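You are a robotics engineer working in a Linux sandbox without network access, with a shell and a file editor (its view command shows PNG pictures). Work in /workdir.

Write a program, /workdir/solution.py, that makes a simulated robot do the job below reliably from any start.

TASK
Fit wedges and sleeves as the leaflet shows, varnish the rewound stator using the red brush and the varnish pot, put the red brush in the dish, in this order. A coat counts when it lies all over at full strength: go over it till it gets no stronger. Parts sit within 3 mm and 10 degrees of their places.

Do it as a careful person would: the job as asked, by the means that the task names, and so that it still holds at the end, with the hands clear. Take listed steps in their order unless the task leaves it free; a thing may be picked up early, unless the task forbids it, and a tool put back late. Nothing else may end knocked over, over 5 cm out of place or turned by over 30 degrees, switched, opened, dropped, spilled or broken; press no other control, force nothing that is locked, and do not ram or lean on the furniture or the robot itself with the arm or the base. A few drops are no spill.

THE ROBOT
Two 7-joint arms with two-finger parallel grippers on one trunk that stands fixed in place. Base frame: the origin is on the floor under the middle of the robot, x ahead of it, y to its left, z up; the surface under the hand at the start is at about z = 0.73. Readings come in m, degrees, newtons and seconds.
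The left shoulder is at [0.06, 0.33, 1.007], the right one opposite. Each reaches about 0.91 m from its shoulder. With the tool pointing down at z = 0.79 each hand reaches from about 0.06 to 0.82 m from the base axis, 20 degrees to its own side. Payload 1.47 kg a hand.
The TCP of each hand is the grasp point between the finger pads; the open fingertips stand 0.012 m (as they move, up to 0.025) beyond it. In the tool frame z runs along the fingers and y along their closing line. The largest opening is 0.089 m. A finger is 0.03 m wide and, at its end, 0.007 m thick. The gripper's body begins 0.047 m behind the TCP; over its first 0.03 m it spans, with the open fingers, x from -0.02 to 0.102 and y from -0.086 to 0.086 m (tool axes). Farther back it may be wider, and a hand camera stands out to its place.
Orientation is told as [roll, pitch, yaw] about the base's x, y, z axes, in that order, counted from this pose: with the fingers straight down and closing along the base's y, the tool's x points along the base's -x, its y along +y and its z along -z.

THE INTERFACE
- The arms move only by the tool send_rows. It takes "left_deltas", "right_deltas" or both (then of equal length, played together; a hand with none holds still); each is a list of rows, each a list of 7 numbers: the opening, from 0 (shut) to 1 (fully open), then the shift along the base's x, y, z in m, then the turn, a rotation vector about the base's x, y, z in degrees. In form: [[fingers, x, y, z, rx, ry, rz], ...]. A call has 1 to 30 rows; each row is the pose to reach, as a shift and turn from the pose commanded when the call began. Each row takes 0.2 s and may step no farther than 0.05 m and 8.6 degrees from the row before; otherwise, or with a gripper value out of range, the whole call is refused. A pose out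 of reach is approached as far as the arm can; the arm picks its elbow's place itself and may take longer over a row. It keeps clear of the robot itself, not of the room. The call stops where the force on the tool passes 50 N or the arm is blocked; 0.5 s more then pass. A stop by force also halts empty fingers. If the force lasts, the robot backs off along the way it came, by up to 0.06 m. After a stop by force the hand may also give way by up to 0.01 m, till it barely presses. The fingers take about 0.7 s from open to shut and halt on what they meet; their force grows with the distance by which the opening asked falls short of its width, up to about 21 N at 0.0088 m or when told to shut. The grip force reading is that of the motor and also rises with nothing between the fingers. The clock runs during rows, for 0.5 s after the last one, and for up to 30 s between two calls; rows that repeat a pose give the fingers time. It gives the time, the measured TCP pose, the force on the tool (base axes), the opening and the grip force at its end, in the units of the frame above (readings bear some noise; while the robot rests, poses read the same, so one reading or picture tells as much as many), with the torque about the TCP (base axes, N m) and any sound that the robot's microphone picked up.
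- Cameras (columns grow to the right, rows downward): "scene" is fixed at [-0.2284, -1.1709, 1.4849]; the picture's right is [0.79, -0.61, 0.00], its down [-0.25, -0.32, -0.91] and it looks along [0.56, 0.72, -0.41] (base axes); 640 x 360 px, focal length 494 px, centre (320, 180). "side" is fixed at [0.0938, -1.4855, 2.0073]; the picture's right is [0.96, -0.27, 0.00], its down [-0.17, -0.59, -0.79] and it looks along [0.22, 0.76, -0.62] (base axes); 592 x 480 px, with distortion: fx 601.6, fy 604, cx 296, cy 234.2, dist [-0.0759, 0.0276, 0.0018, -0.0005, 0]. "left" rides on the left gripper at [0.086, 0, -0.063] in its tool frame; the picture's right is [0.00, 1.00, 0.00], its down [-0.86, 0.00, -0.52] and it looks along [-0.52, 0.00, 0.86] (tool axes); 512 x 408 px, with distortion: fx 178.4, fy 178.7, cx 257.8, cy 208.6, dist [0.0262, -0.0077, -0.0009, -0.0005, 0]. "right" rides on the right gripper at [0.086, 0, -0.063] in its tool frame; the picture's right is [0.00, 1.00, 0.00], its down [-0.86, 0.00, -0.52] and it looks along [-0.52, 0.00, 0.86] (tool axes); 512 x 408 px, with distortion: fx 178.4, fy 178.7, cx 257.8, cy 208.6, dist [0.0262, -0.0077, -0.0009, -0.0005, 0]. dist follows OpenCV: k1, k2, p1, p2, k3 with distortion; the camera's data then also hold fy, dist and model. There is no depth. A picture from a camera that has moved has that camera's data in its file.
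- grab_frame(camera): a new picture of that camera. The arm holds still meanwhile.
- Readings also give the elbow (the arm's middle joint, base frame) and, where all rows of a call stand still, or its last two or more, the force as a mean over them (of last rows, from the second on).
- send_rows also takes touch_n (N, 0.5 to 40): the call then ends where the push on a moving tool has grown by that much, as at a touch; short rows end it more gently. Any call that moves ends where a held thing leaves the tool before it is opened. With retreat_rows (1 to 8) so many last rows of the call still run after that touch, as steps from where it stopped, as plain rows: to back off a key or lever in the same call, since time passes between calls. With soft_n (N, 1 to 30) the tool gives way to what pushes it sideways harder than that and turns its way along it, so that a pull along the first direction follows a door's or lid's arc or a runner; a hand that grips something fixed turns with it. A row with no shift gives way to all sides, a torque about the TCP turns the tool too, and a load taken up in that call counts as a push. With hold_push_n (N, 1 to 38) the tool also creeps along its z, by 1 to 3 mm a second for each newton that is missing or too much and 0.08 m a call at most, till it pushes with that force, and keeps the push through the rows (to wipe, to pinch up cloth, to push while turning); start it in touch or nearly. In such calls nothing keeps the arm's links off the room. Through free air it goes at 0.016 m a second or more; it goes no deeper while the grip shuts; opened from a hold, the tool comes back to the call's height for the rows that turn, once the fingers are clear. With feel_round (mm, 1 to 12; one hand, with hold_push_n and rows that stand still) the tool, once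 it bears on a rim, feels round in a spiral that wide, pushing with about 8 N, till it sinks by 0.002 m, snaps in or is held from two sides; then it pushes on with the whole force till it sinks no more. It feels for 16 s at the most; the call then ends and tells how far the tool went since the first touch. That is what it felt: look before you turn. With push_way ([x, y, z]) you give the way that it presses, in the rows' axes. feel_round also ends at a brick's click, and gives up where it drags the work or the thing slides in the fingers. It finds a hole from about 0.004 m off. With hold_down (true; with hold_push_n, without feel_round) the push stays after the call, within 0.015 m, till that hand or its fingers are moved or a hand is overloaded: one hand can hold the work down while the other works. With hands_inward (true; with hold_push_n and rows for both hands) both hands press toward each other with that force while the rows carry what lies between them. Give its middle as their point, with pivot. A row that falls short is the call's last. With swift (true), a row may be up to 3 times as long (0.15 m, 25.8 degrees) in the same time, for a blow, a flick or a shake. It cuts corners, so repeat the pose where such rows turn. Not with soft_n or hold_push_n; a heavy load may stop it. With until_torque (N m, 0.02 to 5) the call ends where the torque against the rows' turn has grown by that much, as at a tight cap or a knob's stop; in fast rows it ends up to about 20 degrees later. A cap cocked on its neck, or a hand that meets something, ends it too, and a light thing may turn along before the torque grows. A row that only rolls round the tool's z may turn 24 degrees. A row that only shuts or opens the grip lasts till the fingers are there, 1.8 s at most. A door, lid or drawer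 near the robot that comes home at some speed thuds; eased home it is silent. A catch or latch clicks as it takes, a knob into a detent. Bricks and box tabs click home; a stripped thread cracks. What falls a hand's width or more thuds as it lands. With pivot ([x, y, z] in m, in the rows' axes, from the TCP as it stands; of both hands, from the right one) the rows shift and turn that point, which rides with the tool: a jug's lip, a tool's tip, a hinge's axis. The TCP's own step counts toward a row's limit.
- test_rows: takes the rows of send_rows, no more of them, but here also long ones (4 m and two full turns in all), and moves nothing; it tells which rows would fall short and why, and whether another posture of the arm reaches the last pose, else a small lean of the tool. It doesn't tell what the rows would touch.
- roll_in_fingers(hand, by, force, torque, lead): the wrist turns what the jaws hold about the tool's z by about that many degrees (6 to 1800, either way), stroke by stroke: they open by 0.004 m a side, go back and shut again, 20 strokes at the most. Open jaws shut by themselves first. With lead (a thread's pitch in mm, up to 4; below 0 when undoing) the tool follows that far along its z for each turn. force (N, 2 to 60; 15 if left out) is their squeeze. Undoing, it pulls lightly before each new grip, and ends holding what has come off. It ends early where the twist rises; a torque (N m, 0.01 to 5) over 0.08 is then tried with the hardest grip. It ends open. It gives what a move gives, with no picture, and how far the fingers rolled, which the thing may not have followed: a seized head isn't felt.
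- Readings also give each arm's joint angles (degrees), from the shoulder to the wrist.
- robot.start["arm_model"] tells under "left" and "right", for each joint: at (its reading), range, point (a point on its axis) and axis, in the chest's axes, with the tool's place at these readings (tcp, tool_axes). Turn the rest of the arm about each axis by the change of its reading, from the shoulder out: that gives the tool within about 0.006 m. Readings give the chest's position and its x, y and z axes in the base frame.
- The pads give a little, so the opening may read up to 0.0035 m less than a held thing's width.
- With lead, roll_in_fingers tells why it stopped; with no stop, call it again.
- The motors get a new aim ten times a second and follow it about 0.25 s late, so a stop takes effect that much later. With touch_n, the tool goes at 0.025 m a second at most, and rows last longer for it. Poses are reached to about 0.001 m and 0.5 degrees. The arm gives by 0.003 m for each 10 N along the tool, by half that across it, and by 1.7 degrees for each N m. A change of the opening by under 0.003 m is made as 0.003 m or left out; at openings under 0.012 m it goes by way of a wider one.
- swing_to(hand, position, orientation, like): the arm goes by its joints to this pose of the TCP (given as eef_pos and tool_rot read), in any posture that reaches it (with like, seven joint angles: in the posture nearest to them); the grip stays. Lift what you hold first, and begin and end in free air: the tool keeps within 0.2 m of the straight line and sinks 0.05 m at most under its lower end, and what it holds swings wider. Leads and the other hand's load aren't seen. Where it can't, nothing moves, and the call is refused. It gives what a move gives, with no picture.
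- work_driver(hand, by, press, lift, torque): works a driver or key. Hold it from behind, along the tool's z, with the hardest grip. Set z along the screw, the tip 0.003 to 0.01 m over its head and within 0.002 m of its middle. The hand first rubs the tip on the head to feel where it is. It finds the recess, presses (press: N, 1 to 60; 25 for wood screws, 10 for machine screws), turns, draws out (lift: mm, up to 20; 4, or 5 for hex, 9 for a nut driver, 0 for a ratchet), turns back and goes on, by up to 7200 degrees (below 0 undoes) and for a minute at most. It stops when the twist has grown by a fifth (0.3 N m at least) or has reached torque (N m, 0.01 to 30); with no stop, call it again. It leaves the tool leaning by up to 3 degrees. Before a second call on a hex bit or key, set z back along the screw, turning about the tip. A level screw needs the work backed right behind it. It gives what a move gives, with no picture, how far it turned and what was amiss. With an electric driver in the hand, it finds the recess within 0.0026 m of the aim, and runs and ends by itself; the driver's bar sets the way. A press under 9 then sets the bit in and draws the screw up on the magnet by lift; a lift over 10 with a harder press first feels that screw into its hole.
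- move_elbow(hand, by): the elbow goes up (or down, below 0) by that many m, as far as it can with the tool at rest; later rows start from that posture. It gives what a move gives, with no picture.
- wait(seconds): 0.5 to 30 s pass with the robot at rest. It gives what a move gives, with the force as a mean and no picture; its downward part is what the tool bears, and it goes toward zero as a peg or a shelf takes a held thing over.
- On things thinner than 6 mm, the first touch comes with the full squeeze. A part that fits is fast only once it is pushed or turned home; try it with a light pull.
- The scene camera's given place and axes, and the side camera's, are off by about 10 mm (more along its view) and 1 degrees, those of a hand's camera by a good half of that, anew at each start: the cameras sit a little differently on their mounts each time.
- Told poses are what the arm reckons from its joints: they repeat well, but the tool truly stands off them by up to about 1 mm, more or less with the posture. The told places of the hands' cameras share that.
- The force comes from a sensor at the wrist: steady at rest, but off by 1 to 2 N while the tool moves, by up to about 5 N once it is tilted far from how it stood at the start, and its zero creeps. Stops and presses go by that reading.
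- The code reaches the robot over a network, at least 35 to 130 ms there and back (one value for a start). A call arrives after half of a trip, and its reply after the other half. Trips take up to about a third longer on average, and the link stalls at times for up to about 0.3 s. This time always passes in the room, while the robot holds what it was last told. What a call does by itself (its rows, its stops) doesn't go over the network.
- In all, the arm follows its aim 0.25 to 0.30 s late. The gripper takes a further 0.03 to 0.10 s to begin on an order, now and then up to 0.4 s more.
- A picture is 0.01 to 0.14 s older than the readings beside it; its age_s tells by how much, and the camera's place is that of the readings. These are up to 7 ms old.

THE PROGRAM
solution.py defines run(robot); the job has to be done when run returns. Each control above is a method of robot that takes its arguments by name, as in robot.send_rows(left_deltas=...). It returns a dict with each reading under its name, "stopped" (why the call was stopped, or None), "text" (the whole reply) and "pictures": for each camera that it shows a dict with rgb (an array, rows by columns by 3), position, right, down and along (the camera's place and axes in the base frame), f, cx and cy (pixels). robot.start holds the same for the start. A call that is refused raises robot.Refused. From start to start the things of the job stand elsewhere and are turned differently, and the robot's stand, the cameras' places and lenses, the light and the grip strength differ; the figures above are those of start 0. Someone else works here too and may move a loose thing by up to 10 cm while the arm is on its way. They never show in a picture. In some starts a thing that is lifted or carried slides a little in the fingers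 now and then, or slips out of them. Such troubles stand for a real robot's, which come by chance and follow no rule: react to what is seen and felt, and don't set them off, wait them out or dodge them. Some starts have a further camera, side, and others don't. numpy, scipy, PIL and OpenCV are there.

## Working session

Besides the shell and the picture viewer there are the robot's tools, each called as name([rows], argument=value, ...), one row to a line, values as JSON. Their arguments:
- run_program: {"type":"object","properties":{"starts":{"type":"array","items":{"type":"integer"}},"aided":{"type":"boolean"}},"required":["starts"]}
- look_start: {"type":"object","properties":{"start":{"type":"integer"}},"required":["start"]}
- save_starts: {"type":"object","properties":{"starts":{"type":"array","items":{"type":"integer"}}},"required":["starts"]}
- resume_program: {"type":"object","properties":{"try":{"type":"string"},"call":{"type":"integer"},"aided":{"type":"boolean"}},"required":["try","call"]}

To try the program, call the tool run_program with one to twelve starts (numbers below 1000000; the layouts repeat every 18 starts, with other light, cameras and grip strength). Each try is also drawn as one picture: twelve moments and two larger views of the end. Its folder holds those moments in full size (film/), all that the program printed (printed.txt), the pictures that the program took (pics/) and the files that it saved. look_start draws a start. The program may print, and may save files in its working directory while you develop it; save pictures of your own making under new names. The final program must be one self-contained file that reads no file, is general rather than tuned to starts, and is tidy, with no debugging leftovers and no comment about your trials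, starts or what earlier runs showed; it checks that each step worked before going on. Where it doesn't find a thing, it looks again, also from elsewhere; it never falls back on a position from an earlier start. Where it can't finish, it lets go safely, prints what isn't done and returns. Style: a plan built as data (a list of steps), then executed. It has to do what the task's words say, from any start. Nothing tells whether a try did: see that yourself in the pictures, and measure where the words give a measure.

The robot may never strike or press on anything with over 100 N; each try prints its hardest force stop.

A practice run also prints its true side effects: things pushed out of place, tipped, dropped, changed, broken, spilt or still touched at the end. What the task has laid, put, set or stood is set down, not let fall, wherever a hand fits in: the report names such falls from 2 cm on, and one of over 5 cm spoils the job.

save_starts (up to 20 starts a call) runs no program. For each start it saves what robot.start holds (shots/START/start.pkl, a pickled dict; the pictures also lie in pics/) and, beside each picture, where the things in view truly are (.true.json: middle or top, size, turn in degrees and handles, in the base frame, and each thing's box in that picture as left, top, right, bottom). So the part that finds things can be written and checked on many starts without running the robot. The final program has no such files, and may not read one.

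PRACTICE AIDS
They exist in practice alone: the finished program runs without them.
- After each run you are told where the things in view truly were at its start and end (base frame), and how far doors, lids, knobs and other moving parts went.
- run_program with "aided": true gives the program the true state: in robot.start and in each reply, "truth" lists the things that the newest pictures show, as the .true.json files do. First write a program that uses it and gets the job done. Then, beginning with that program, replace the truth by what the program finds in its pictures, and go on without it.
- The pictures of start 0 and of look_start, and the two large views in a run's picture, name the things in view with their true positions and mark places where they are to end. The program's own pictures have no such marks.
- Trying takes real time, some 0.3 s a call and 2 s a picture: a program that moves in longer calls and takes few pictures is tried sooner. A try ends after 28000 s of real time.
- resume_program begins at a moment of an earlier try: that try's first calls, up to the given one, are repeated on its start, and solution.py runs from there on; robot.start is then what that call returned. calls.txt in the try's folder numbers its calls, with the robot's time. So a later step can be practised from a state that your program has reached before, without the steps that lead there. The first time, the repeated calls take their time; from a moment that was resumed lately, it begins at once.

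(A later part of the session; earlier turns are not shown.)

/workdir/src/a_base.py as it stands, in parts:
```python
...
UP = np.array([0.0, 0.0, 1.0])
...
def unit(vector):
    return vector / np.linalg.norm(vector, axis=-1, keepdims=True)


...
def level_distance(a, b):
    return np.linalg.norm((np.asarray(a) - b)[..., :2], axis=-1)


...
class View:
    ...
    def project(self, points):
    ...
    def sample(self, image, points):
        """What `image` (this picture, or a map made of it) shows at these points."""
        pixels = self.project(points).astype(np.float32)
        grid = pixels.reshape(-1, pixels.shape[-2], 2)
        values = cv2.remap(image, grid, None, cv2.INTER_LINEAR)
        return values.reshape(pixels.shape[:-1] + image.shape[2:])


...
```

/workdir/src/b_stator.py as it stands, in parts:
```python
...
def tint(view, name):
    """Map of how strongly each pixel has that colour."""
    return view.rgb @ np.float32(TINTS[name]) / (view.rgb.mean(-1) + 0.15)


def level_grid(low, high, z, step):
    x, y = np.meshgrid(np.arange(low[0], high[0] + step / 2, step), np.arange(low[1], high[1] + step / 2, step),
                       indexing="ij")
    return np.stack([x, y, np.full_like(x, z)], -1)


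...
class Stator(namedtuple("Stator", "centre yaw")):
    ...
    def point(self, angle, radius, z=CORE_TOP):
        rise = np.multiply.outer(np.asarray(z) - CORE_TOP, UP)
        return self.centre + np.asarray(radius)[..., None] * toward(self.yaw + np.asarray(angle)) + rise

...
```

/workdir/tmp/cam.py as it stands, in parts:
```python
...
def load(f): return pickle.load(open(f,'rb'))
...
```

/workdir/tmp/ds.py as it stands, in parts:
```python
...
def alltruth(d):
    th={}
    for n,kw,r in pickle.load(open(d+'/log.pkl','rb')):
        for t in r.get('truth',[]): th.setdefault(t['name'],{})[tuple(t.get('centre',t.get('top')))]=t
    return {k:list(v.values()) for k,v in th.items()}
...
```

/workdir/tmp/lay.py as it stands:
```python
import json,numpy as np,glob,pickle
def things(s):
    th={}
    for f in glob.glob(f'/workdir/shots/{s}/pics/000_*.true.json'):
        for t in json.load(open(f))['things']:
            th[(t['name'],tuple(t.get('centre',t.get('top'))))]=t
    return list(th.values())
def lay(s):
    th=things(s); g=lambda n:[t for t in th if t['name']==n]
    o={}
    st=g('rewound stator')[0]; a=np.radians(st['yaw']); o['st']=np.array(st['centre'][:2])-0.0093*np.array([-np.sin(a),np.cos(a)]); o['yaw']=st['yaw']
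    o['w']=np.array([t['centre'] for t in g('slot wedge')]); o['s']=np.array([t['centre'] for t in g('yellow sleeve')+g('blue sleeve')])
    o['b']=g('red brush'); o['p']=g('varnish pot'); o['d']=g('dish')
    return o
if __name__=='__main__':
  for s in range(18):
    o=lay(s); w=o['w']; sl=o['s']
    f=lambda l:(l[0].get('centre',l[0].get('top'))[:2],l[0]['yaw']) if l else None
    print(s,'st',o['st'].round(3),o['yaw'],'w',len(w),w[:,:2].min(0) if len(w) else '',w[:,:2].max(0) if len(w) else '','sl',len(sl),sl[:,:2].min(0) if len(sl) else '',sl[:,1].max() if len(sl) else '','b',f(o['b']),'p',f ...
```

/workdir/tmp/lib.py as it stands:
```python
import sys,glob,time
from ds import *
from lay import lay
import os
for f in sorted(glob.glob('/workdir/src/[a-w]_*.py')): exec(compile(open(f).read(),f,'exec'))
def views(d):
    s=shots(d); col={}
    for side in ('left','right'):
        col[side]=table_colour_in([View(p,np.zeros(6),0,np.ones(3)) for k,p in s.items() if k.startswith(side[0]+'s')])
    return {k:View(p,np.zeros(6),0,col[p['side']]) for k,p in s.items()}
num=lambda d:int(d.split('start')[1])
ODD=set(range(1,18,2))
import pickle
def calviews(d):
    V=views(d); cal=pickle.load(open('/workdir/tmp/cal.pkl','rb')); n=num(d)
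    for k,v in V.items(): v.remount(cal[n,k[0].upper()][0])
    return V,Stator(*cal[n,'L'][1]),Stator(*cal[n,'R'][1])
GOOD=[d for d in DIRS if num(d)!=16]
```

View /workdir/tmp/v.png

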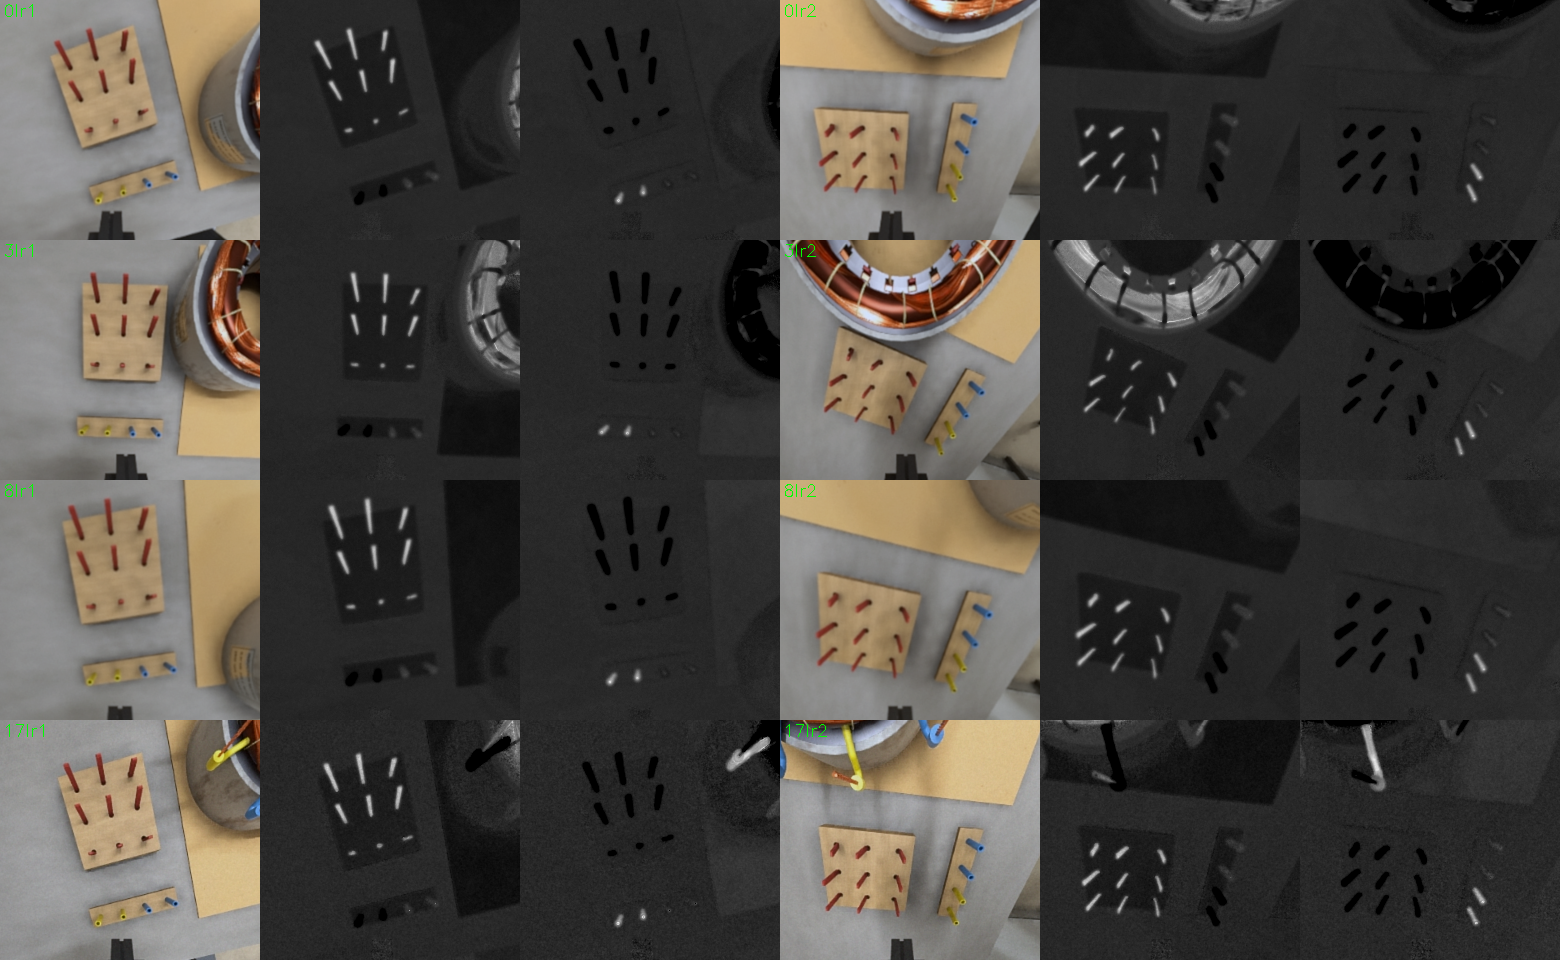

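```bash
cd /workdir; cat > src/c_rods.py <<'E'


# ------------------------------------------------- seeing wedges and sleeves
# `stands`: the heights between which the part shows in its rack; `widths`: across its faces.
Kind = namedtuple("Kind", "name colour length widths stands")
WEDGE = Kind("wedge", "red", 0.064, (0.006, 0.003), (0.760, 0.800))
SLEEVES = {colour: Kind(colour + " sleeve", colour, 0.042, (0.008, 0.008), (0.742, 0.782)) for colour in ("yellow", "blue")}
Rod = namedtuple("Rod", "top down")     # the upper end, and the unit vector from there to the lower end


def past_stator(view, stator):
    """1 where neither gripper nor stator is in the picture."""
    clear = view.clear.copy()
    round_it = np.arange(0.0, 360.0, 15.0)
    bodies = [stator.point(round_it[:, None], HOUSING + 0.003, np.array([TABLE, COIL_TOP - 0.01]))]
    for angle, _ in LEADS:
        bodies.append(stator.point(angle + np.array([-4.0, 4.0])[:, None, None],
                                   np.array([HOUSING, LEAD_RADIUS + 0.008])[:, None], np.array([0.79, COLLAR_TOP + 0.003])))
        bodies.append(stator.point(angle + np.array([-3.0, 3.0])[:, None, None],
                                   LEAD_RADIUS + np.array([-0.006, 0.006])[:, None], np.array([COLLAR_TOP, LEAD_TOP])))
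    for body in bodies:
        pixels = np.round(view.project(body.reshape(-1, 3))).astype(np.int32)
        cv2.fillConvexPoly(clear, cv2.convexHull(pixels), 0)
    return clear


def streaks(view, colour):
    """Map of the narrow things of that colour."""
    return cv2.morphologyEx(np.clip(tint(view, colour), 0, None), cv2.MORPH_TOPHAT, np.ones((17, 17)))


def find_rods(views, kind, stator, area):
    """The parts of this kind that stand in the area (two corners), the clearest first."""
    step = 0.0015
    maps = [(view, streaks(view, kind.colour), past_stator(view, stator)) for view in views]
    grid = level_grid(*area, 0.0, step)
    heights = np.linspace(kind.stands[0] + 0.008, kind.stands[1] - 0.004, 4)
    votes, voters = np.zeros((2, *grid.shape[:2]), np.float32)
    for view, strength, clear in maps:
        both = np.dstack([cv2.GaussianBlur(np.minimum(strength, 0.6), (0, 0), 1.0), clear])
        value, seen = np.moveaxis(np.min([view.sample(both, grid + z * UP) for z in heights], 0), -1, 0)
        votes += np.log(value + 0.02) * (seen > 0.99)
        voters += seen > 0.99
    scores = np.exp(votes / np.maximum(voters, 1)) * (voters >= 2)
    scores = cv2.GaussianBlur(scores, (0, 0), 0.7)
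    summits = np.argwhere((scores == cv2.dilate(scores, np.ones((19, 19)))) & (scores > 0.13))
    summits = sorted(summits.tolist(), key=lambda index: -scores[tuple(index)])
    DBG['scores'] = [round(float(scores[tuple(i)]), 2) for i in summits]
    return [fit_rod(maps, kind, grid[tuple(index)]) for index in summits]


def fit_rod(maps, kind, near):
    """The rod near that place whose line runs best along the middle of its streaks."""
    heights = np.linspace(kind.stands[0] + 0.008, kind.stands[1] - 0.005, 6)
    rises = heights - heights.mean()
    offsets = np.linspace(-1, 1, 25) * (kind.widths[0] / 2 + 0.005)
    middle, slope = near[:2], np.zeros(2)
    for _ in range(3):
        line = np.column_stack([middle + rises[:, None] * slope, heights])
        equations, errors = [np.diag([0.05, 0.05, 0.002, 0.002])], [np.concatenate([np.zeros(2), -0.002 * slope])]
        for view, strength, clear in maps:
            sight = unit(line.mean(0) - view.position)
            aside = np.cross(sight, np.append(slope, 1.0))
            trust = np.clip(np.linalg.norm(aside) * 2.5, 0, 1)
            aside = unit(aside)
            cuts = line[:, None] + offsets[:, None] * aside
            profiles = view.sample(strength, cuts)
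            weights = np.clip(profiles - 0.3 * profiles.max(1, keepdims=True), 0, None)
            usable = trust * (profiles.max(1) > 0.15) * (view.sample(clear, cuts).min(1) > 0.99)
            equations.append(np.column_stack([np.tile(aside[:2], (6, 1)), np.outer(rises, aside[:2])]) * usable[:, None])
            errors.append(weights @ offsets / (weights.sum(1) + 1e-6) * usable)
        change = np.linalg.lstsq(np.vstack(equations), np.concatenate(errors), rcond=None)[0]
        middle, slope = middle + change[:2], slope + change[2:]
    top = np.append(middle + (kind.stands[1] - heights.mean()) * slope, kind.stands[1])
    return Rod(top, -unit(np.append(slope, 1.0)))
E
cd tmp; cat > v7.py <<'E'
from lib import *
for d in GOOD:
    V,st,_=calviews(d); th=alltruth(d); t=time.time(); o=lay(num(d)); off=st.centre[:2]-o['st']
    print(num(d),end=' ')
    for kind,name in ((WEDGE,'slot wedge'),(SLEEVES['yellow'],'yellow sleeve'),(SLEEVES['blue'],'blue sleeve')):
        T=np.array([x['centre'] for x in th[name]])
        rods=find_rods([V[k] for k in ('ls0','ls1','ls2','lc0','lc1','lc3','lc4','lc5')],kind,st,WORK_AREA)
        dist=[level_distance(T,r.top).min() for r in rods]
        print('\n  ',name,'coarse',len(rods),' '.join(f'{s}{"" if e<.008 else "!"}' for s,e in zip(DBG['scores'],dist)),end=' | ')
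        c=T.mean(0)[:2]
        rods=find_rods([V[k] for k in ('lr0','lr1','lr2')],kind,st,(c-.12,c+.12))
        cen=np.array([r.top+r.down*kind.length/2 for r in rods]); e=np.array([(p-T[level_distance(T,p).argmin()])[:2] for p in cen])*1000
        print(len(rods),DBG['scores'][0],DBG['scores'][-1],'err',e.mean(0).round(1),e.std(0).round(1),'lean',*[np.degrees(r.down[:2]).round().astype(int) for r in rods][:5],end='')
    print(' t',round(time.time()-t,1))
E
python v7.py
```

```text
0 
   slot wedge coarse 10 0.26 0.25 0.24 0.24 0.22 0.2 0.15! 0.15! 0.14 0.13 | 9 0.46 0.15 err [ 1.1 -0.3] [0.5 0.3] lean [-5  0] [-5  0] [-5  0] [-5  0] [-5  0]
   yellow sleeve coarse 4 0.43 0.41 0.14! 0.13! | 2 0.45 0.43 err [ 0.1 -0.8] [0.1 0.1] lean [-1  0] [-1  0]
   blue sleeve coarse 2 0.38 0.34 | 2 0.32 0.32 err [ 0.4 -1.1] [0.2 0.1] lean [0 0] [1 0] t 5.6
1 
   slot wedge coarse 6 0.33 0.24 0.23 0.23 0.22 0.16! | 9 0.43 0.15 err [1.  0.5] [0.4 0.4] lean [-6  1] [-5  0] [-5  0] [-6  0] [-6  0]
   yellow sleeve coarse 6 0.45 0.44 0.22! 0.14! 0.14! 0.14! | 2 0.45 0.43 err [0.4 0.9] [0. 0.] lean [0 0] [0 0]
   blue sleeve coarse 2 0.36 0.31 | 2 0.3 0.29 err [0.1 0.6] [0.1 0.2] lean [-1  0] [0 0] t 4.4
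2 
   slot wedge coarse 10 0.27 0.24 0.21 0.2 0.2! 0.2 0.15! 0.15! 0.14 0.13 | 9 0.44 0.17 err [0.5 0.7] [0.7 0.9] lean [-5  0] [-6  0] [-5  1] [-5  0] [-5  0]
   yellow sleeve coarse 3 0.45 0.43 0.14! | 2 0.43 0.42 err [0.5 2.6] [0.3 0. ] lean [-2  0] [-1  0]
   blue sleeve coarse 2 0.32 0.28 | 2 0.27 0.27 err [-0.6  2.2] [0.1 0.2] lean [ 1 -1] [0 0] t 5.7
3 
   slot wedge coarse 11 0.21 0.2 0.17 0.17 0.16 0.16 0.16 0.15! 0.14! 0.14 0.14! | 9 0.41 0.19 err [0.3 1. ] [0.4 0.4] lean [-5  0] [-5  0] [-5  0] [-5  1] [-5  1]
   yellow sleeve coarse 2 0.44 0.44 | 2 0.46 0.44 err [0.2 1.7] [0.1 0.1] lean [-1  0] [-1  0]
   blue sleeve coarse 2 0.35 0.31 | 2 0.28 0.27 err [-0.2  1.4] [0.1 0.1] lean [1 0] [0 0] t 4.5
5 
   slot wedge coarse 9 0.29 0.24 0.21 0.21 0.21 0.21 0.17 0.17 0.16! | 9 0.47 0.24 err [0.6 0.4] [0.8 1. ] lean [-5  1] [-5  0] [-5  1] [-6  0] [-6  0]
   yellow sleeve coarse 2 0.46 0.46 | 2 0.5 0.46 err [0.7 2.5] [0.3 0. ] lean [-1  0] [-1  0]
   blue sleeve coarse 2 0.39 0.37 | 2 0.36 0.35 err [-0.1  1.7] [0.2 0.3] lean [0 0] [0 0] t 4.7
6 
   slot wedge coarse 9 0.35 0.29 0.29 0.28 0.27 0.18! 0.17 0.16! 0.13 | 9 0.46 0.19 err [1.  0.7] [0.6 0.8] lean [-5  1] [-5  0] [-5  0] [-5  0] [-5  1]
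   yellow sleeve coarse 6 0.51 0.49 0.19! 0.18! 0.15! 0.14! | 2 0.48 0.45 err [1.3 2.2] [0.2 0.1] lean [-1  0] [ 0 -1]
   blue sleeve coarse 2 0.42 0.33 | 2 0.33 0.32 err [0.6 2.1] [0.  0.2] lean [1 0] [0 0] t 5.2
7 
   slot wedge coarse 8 0.25 0.22 0.22 0.21 0.19 0.15 0.15! 0.15 | 9 0.41 0.15 err [ 0.4 -0.1] [0.5 0.6] lean [-6  0] [-6  0] [-5  1] [-5  0] [-6  0]
   yellow sleeve coarse 4 0.46 0.43 0.15! 0.14! | 2 0.46 0.42 err [0.6 1. ] [0.2 0. ] lean [0 0] [ 0 -1]
   blue sleeve coarse 2 0.28 0.26 | 2 0.28 0.27 err [-0.1  1. ] [0.  0.1] lean [1 0] [0 0] t 5.1
8 
   slot wedge coarse 9 0.33! 0.33 0.32 0.31! 0.23 0.2 0.18 0.18 0.14! | 9 0.44 0.18 err [-0.2 -1.3] [0.4 0.6] lean [-6  0] [-6  0] [-5  0] [-5  0] [-6  0]
   yellow sleeve coarse 5 0.45 0.3 0.27! 0.14! 0.13! | 2 0.46 0.44 err [-1.1 -2.2] [0.1 0.1] lean [0 0] [-1  0]
   blue sleeve coarse 4 0.42 0.42 0.2! 0.18! | 2 0.31 0.29 err [-0.5 -2.5] [0.4 0.1] lean [ 0 -1] [1 0] t 5.4
9 
   slot wedge coarse 11 0.3 0.28 0.21 0.2 0.19 0.16 0.15 0.14! 0.14! 0.13 0.13 | 9 0.46 0.19 err [-1.  0.] [0.5 0.1] lean [-6  0] [-6  0] [-5  0] [-6  0] [-6  0]
   yellow sleeve coarse 5 0.52 0.51 0.18! 0.17! 0.14! | 2 0.49 0.48 err [-1.5  0.1] [0.  0.1] lean [0 0] [0 0]
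   blue sleeve coarse 2 0.42 0.4 | 2 0.35 0.33 err [-1.3 -0.4] [0.2 0.1] lean [0 0] [0 0] t 5.4
11 
   slot wedge coarse 12 0.34 0.31 0.29 0.28 0.28 0.27 0.24 0.24 0.24 0.17! 0.17! 0.14! | 9 0.51 0.25 err [ 0.9 -0.1] [0.3 0.3] lean [-6  0] [-6  0] [-5  0] [-5  1] [-5  0]
   yellow sleeve coarse 3 0.5 0.45 0.13! | 2 0.47 0.45 err [0.6 0.2] [0.  0.1] lean [-1 -1] [-1  0]
   blue sleeve coarse 2 0.47 0.46 | 2 0.39 0.36 err [0.8 0. ] [0.1 0.1] lean [1 0] [0 0] t 4.8
12 
   slot wedge coarse 6 0.28 0.22 0.21 0.21 0.19 0.17! | 9 0.43 0.14 err [ 1.4 -0.3] [0.4 0.1] lean [-5  0] [-5  0] [-6  0] [-5  0] [-6  0]
   yellow sleeve coarse 3 0.45 0.42 0.16! | 2 0.45 0.42 err [ 0.7 -0.2] [0.1 0.1] lean [-1  0] [ 0 -1]
   blue sleeve coarse 1 0.22 | 2 0.29 0.28 err [ 1.2 -0.7] [0.3 0.1] lean [1 0] [0 0] t 4.7
13 
   slot wedge coarse 10 0.28 0.26 0.22 0.21 0.18 0.18 0.17 0.15! 0.15! 0.13 | 9 0.48 0.21 err [0.  1.7] [0.5 0.3] lean [-5  0] [-5  0] [-5  0] [-5  0] [-5  0]
   yellow sleeve coarse 4 0.47 0.46 0.16! 0.14! | 2 0.49 0.46 err [-1.   0.7] [0.1 0. ] lean [0 0] [-1  0]
   blue sleeve coarse 2 0.43 0.39 | 2 0.38 0.38 err [-0.3  0.1] [0.3 0.1] lean [1 0] [-1  0] t 5.1
17 
   slot wedge coarse 9 0.29 0.27 0.23 0.22 0.2 0.18 0.18 0.14 0.14 | 9 0.45 0.2 err [ 0.1 -1.1] [0.4 0.1] lean [-6  0] [-6  0] [-5  1] [-6  0] [-5  0]
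   yellow sleeve coarse 4 0.52 0.51 0.18! 0.17! | 2 0.47 0.47 err [-0.6 -1. ] [0.  0.1] lean [0 1] [0 0]
   blue sleeve coarse 2 0.47 0.41 | 2 0.38 0.37 err [-0.3 -1.4] [0.3 0.2] lean [1 0] [1 0] t 5.0
```

```bash
cd /workdir; python - <<'E'
import pickle
s=pickle.load(open('shots/0/start.pkl','rb'))
for j in s['arm_model']['left']['joints'] if 'joints' in s['arm_model']['left'] else s['arm_model']['left']: print(j)
print([k for k in s])
E
cat src/x_paint.py | head -70; cat runs/019_start0/printed.txt | tail -20
```

```text
at
range
point
axis
slides
tcp
tool_axes
['stopped', 'text', 'time_s', 'left_eef_pos', 'left_tool_rot', 'left_force', 'left_ft_torque', 'left_finger_gap', 'left_grip_force', 'left_joint angles', 'left_elbow', 'right_eef_pos', 'right_tool_rot', 'right_force', 'right_ft_torque', 'right_finger_gap', 'right_grip_force', 'right_joint angles', 'right_elbow', 'chest position', 'chest axes', 'pictures', 'arm_model']
def run(robot):
    L=Arm(robot,'left'); R=Arm(robot,'right'); L.opening=0
    C=np.array([0.4515,-0.0165,0.8455]); B=np.array([0.381,-0.341,0.737]); b=135.; P=np.array([0.621,-0.261,0.755])
    park=Pose(np.array([0.36,0.40,1.10]),0,0)
    def insp(n):
        L.move(L.pose_to_see(C,1.02,0,10)); L.look(); robot.mark(n); L.move(park)
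    def J(): return robot.log[-1][2]['right_joint angles']
    def T(tag):
        R.look(); robot.mark(tag); R.send([[0,0,0,0,0,0,0]]*2)
        t=[t for t in robot.truth if t['name']=='red brush']
        print(tag,R.position,round(R.pose.lean,1),R.force,*[(np.round((np.array(x['centre'])-R.position)@R.axes*1000,1),x['tilt']) for x in t])
    R.opening=0.045
    G=Pose(at_height(B-0.055*toward(b),0.7315+FINGERTIP),b+180,0)
    R.move(G.shifted(UP*0.3)); insp('o0')
    R.move(G.shifted(UP*0.03)); R.move(G,row_shift=0.01); R.opening=0; R.send([[0,0,0,0,0,0,0]]*3)
    R.move(G.shifted(UP*0.25)); T('up')
    tip=np.array([-0.133,0,0.0185])
    dip=Pose.putting(tip,P,80,70)
    R.move(dip.shifted(UP*0.2)); R.move(dip.shifted(UP*0.05),dip); T('dip'); R.move(dip.shifted(UP*0.17))
    at=lambda a,z,r=0.070: Pose.putting(tip,C+r*toward(a)+UP*z,115,88)
    R.move(at(0,0.08),at(0,0.01)); T('hover')
    for a0,z in [(0,0.012),(60,0.008),(120,0.005),(180,0.003),(240,0.0015),(300,0.0)]:
        R.move(at(a0,0.02),at(a0,z+0.003)); R.move(at(a0,z)); out=[]
        for k in range(2):
            R.move(*[at(a0+20*k+a,z) for a in range(4,21,4)]); out+=[round((R.pose.to_base(tip)-C)[2]*1000,1),R.force]
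        print(z,*out)
        R.move(at(a0+40,0.02))
    T('after')
    R.move(at(340,0.004))
    for k in range(8):
        R.send([[0,0,0,-0.001,0,0,0]]*2); print(round((R.pose.to_base(tip)-C)[2]*1000,1),R.force[2],end='; ')
        if R.force[2]>1.5: break
    R.move(at(300,0.1),dip.shifted(UP*0.17)); insp('o1')
up [ 0.4196 -0.3794  1.0057] 0.1 [ 0.3  0.  -0.1] (array([-55.2,  -0.3,  18.6]), 0)
dip [ 0.6257 -0.233   0.8862] 69.8 [ 0.8 -1.8 -1.2] (array([-53.7,   0.4,  19.8]), 71)
hover [ 0.5277 -0.0294  0.9885] 88.3 [-0.1 -2.  -1.6] (array([-53.9,   0.2,  19.7]), 90)
0.012 12.2 [ 0.2 -2.4 -1.5] 11.1 [ 0.1 -1.8 -1.6]
0.008 8.0 [ 0.2 -1.8 -1.7] 7.7 [-0.2 -2.  -1.6]
0.005 5.0 [-0.1 -2.  -1.4] 5.2 [-0.2 -1.8 -1.7]
0.003 3.0 [ 0.  -1.6 -1.6] 2.8 [ 0.  -1.7 -1.4]
0.0015 1.5 [ 0.2 -1.8 -1.5] 1.6 [-0.1 -2.  -1.8]
0.0 -0.5 [-0.2 -2.1 -1.7] 0.3 [-0.3 -2.  -1.9]
after [ 0.5229 -0.0531  0.9987] 87.8 [-0.2 -2.  -1.7] (array([-54. ,   0.7,  19.6]), 89)
3.0 -1.4; 2.0 -1.3; 2.1 -1.5; 1.1 -1.1; -0.2 -1.2; -1.3 -1.7; -1.5 1.1; -1.5 3.0; 
```

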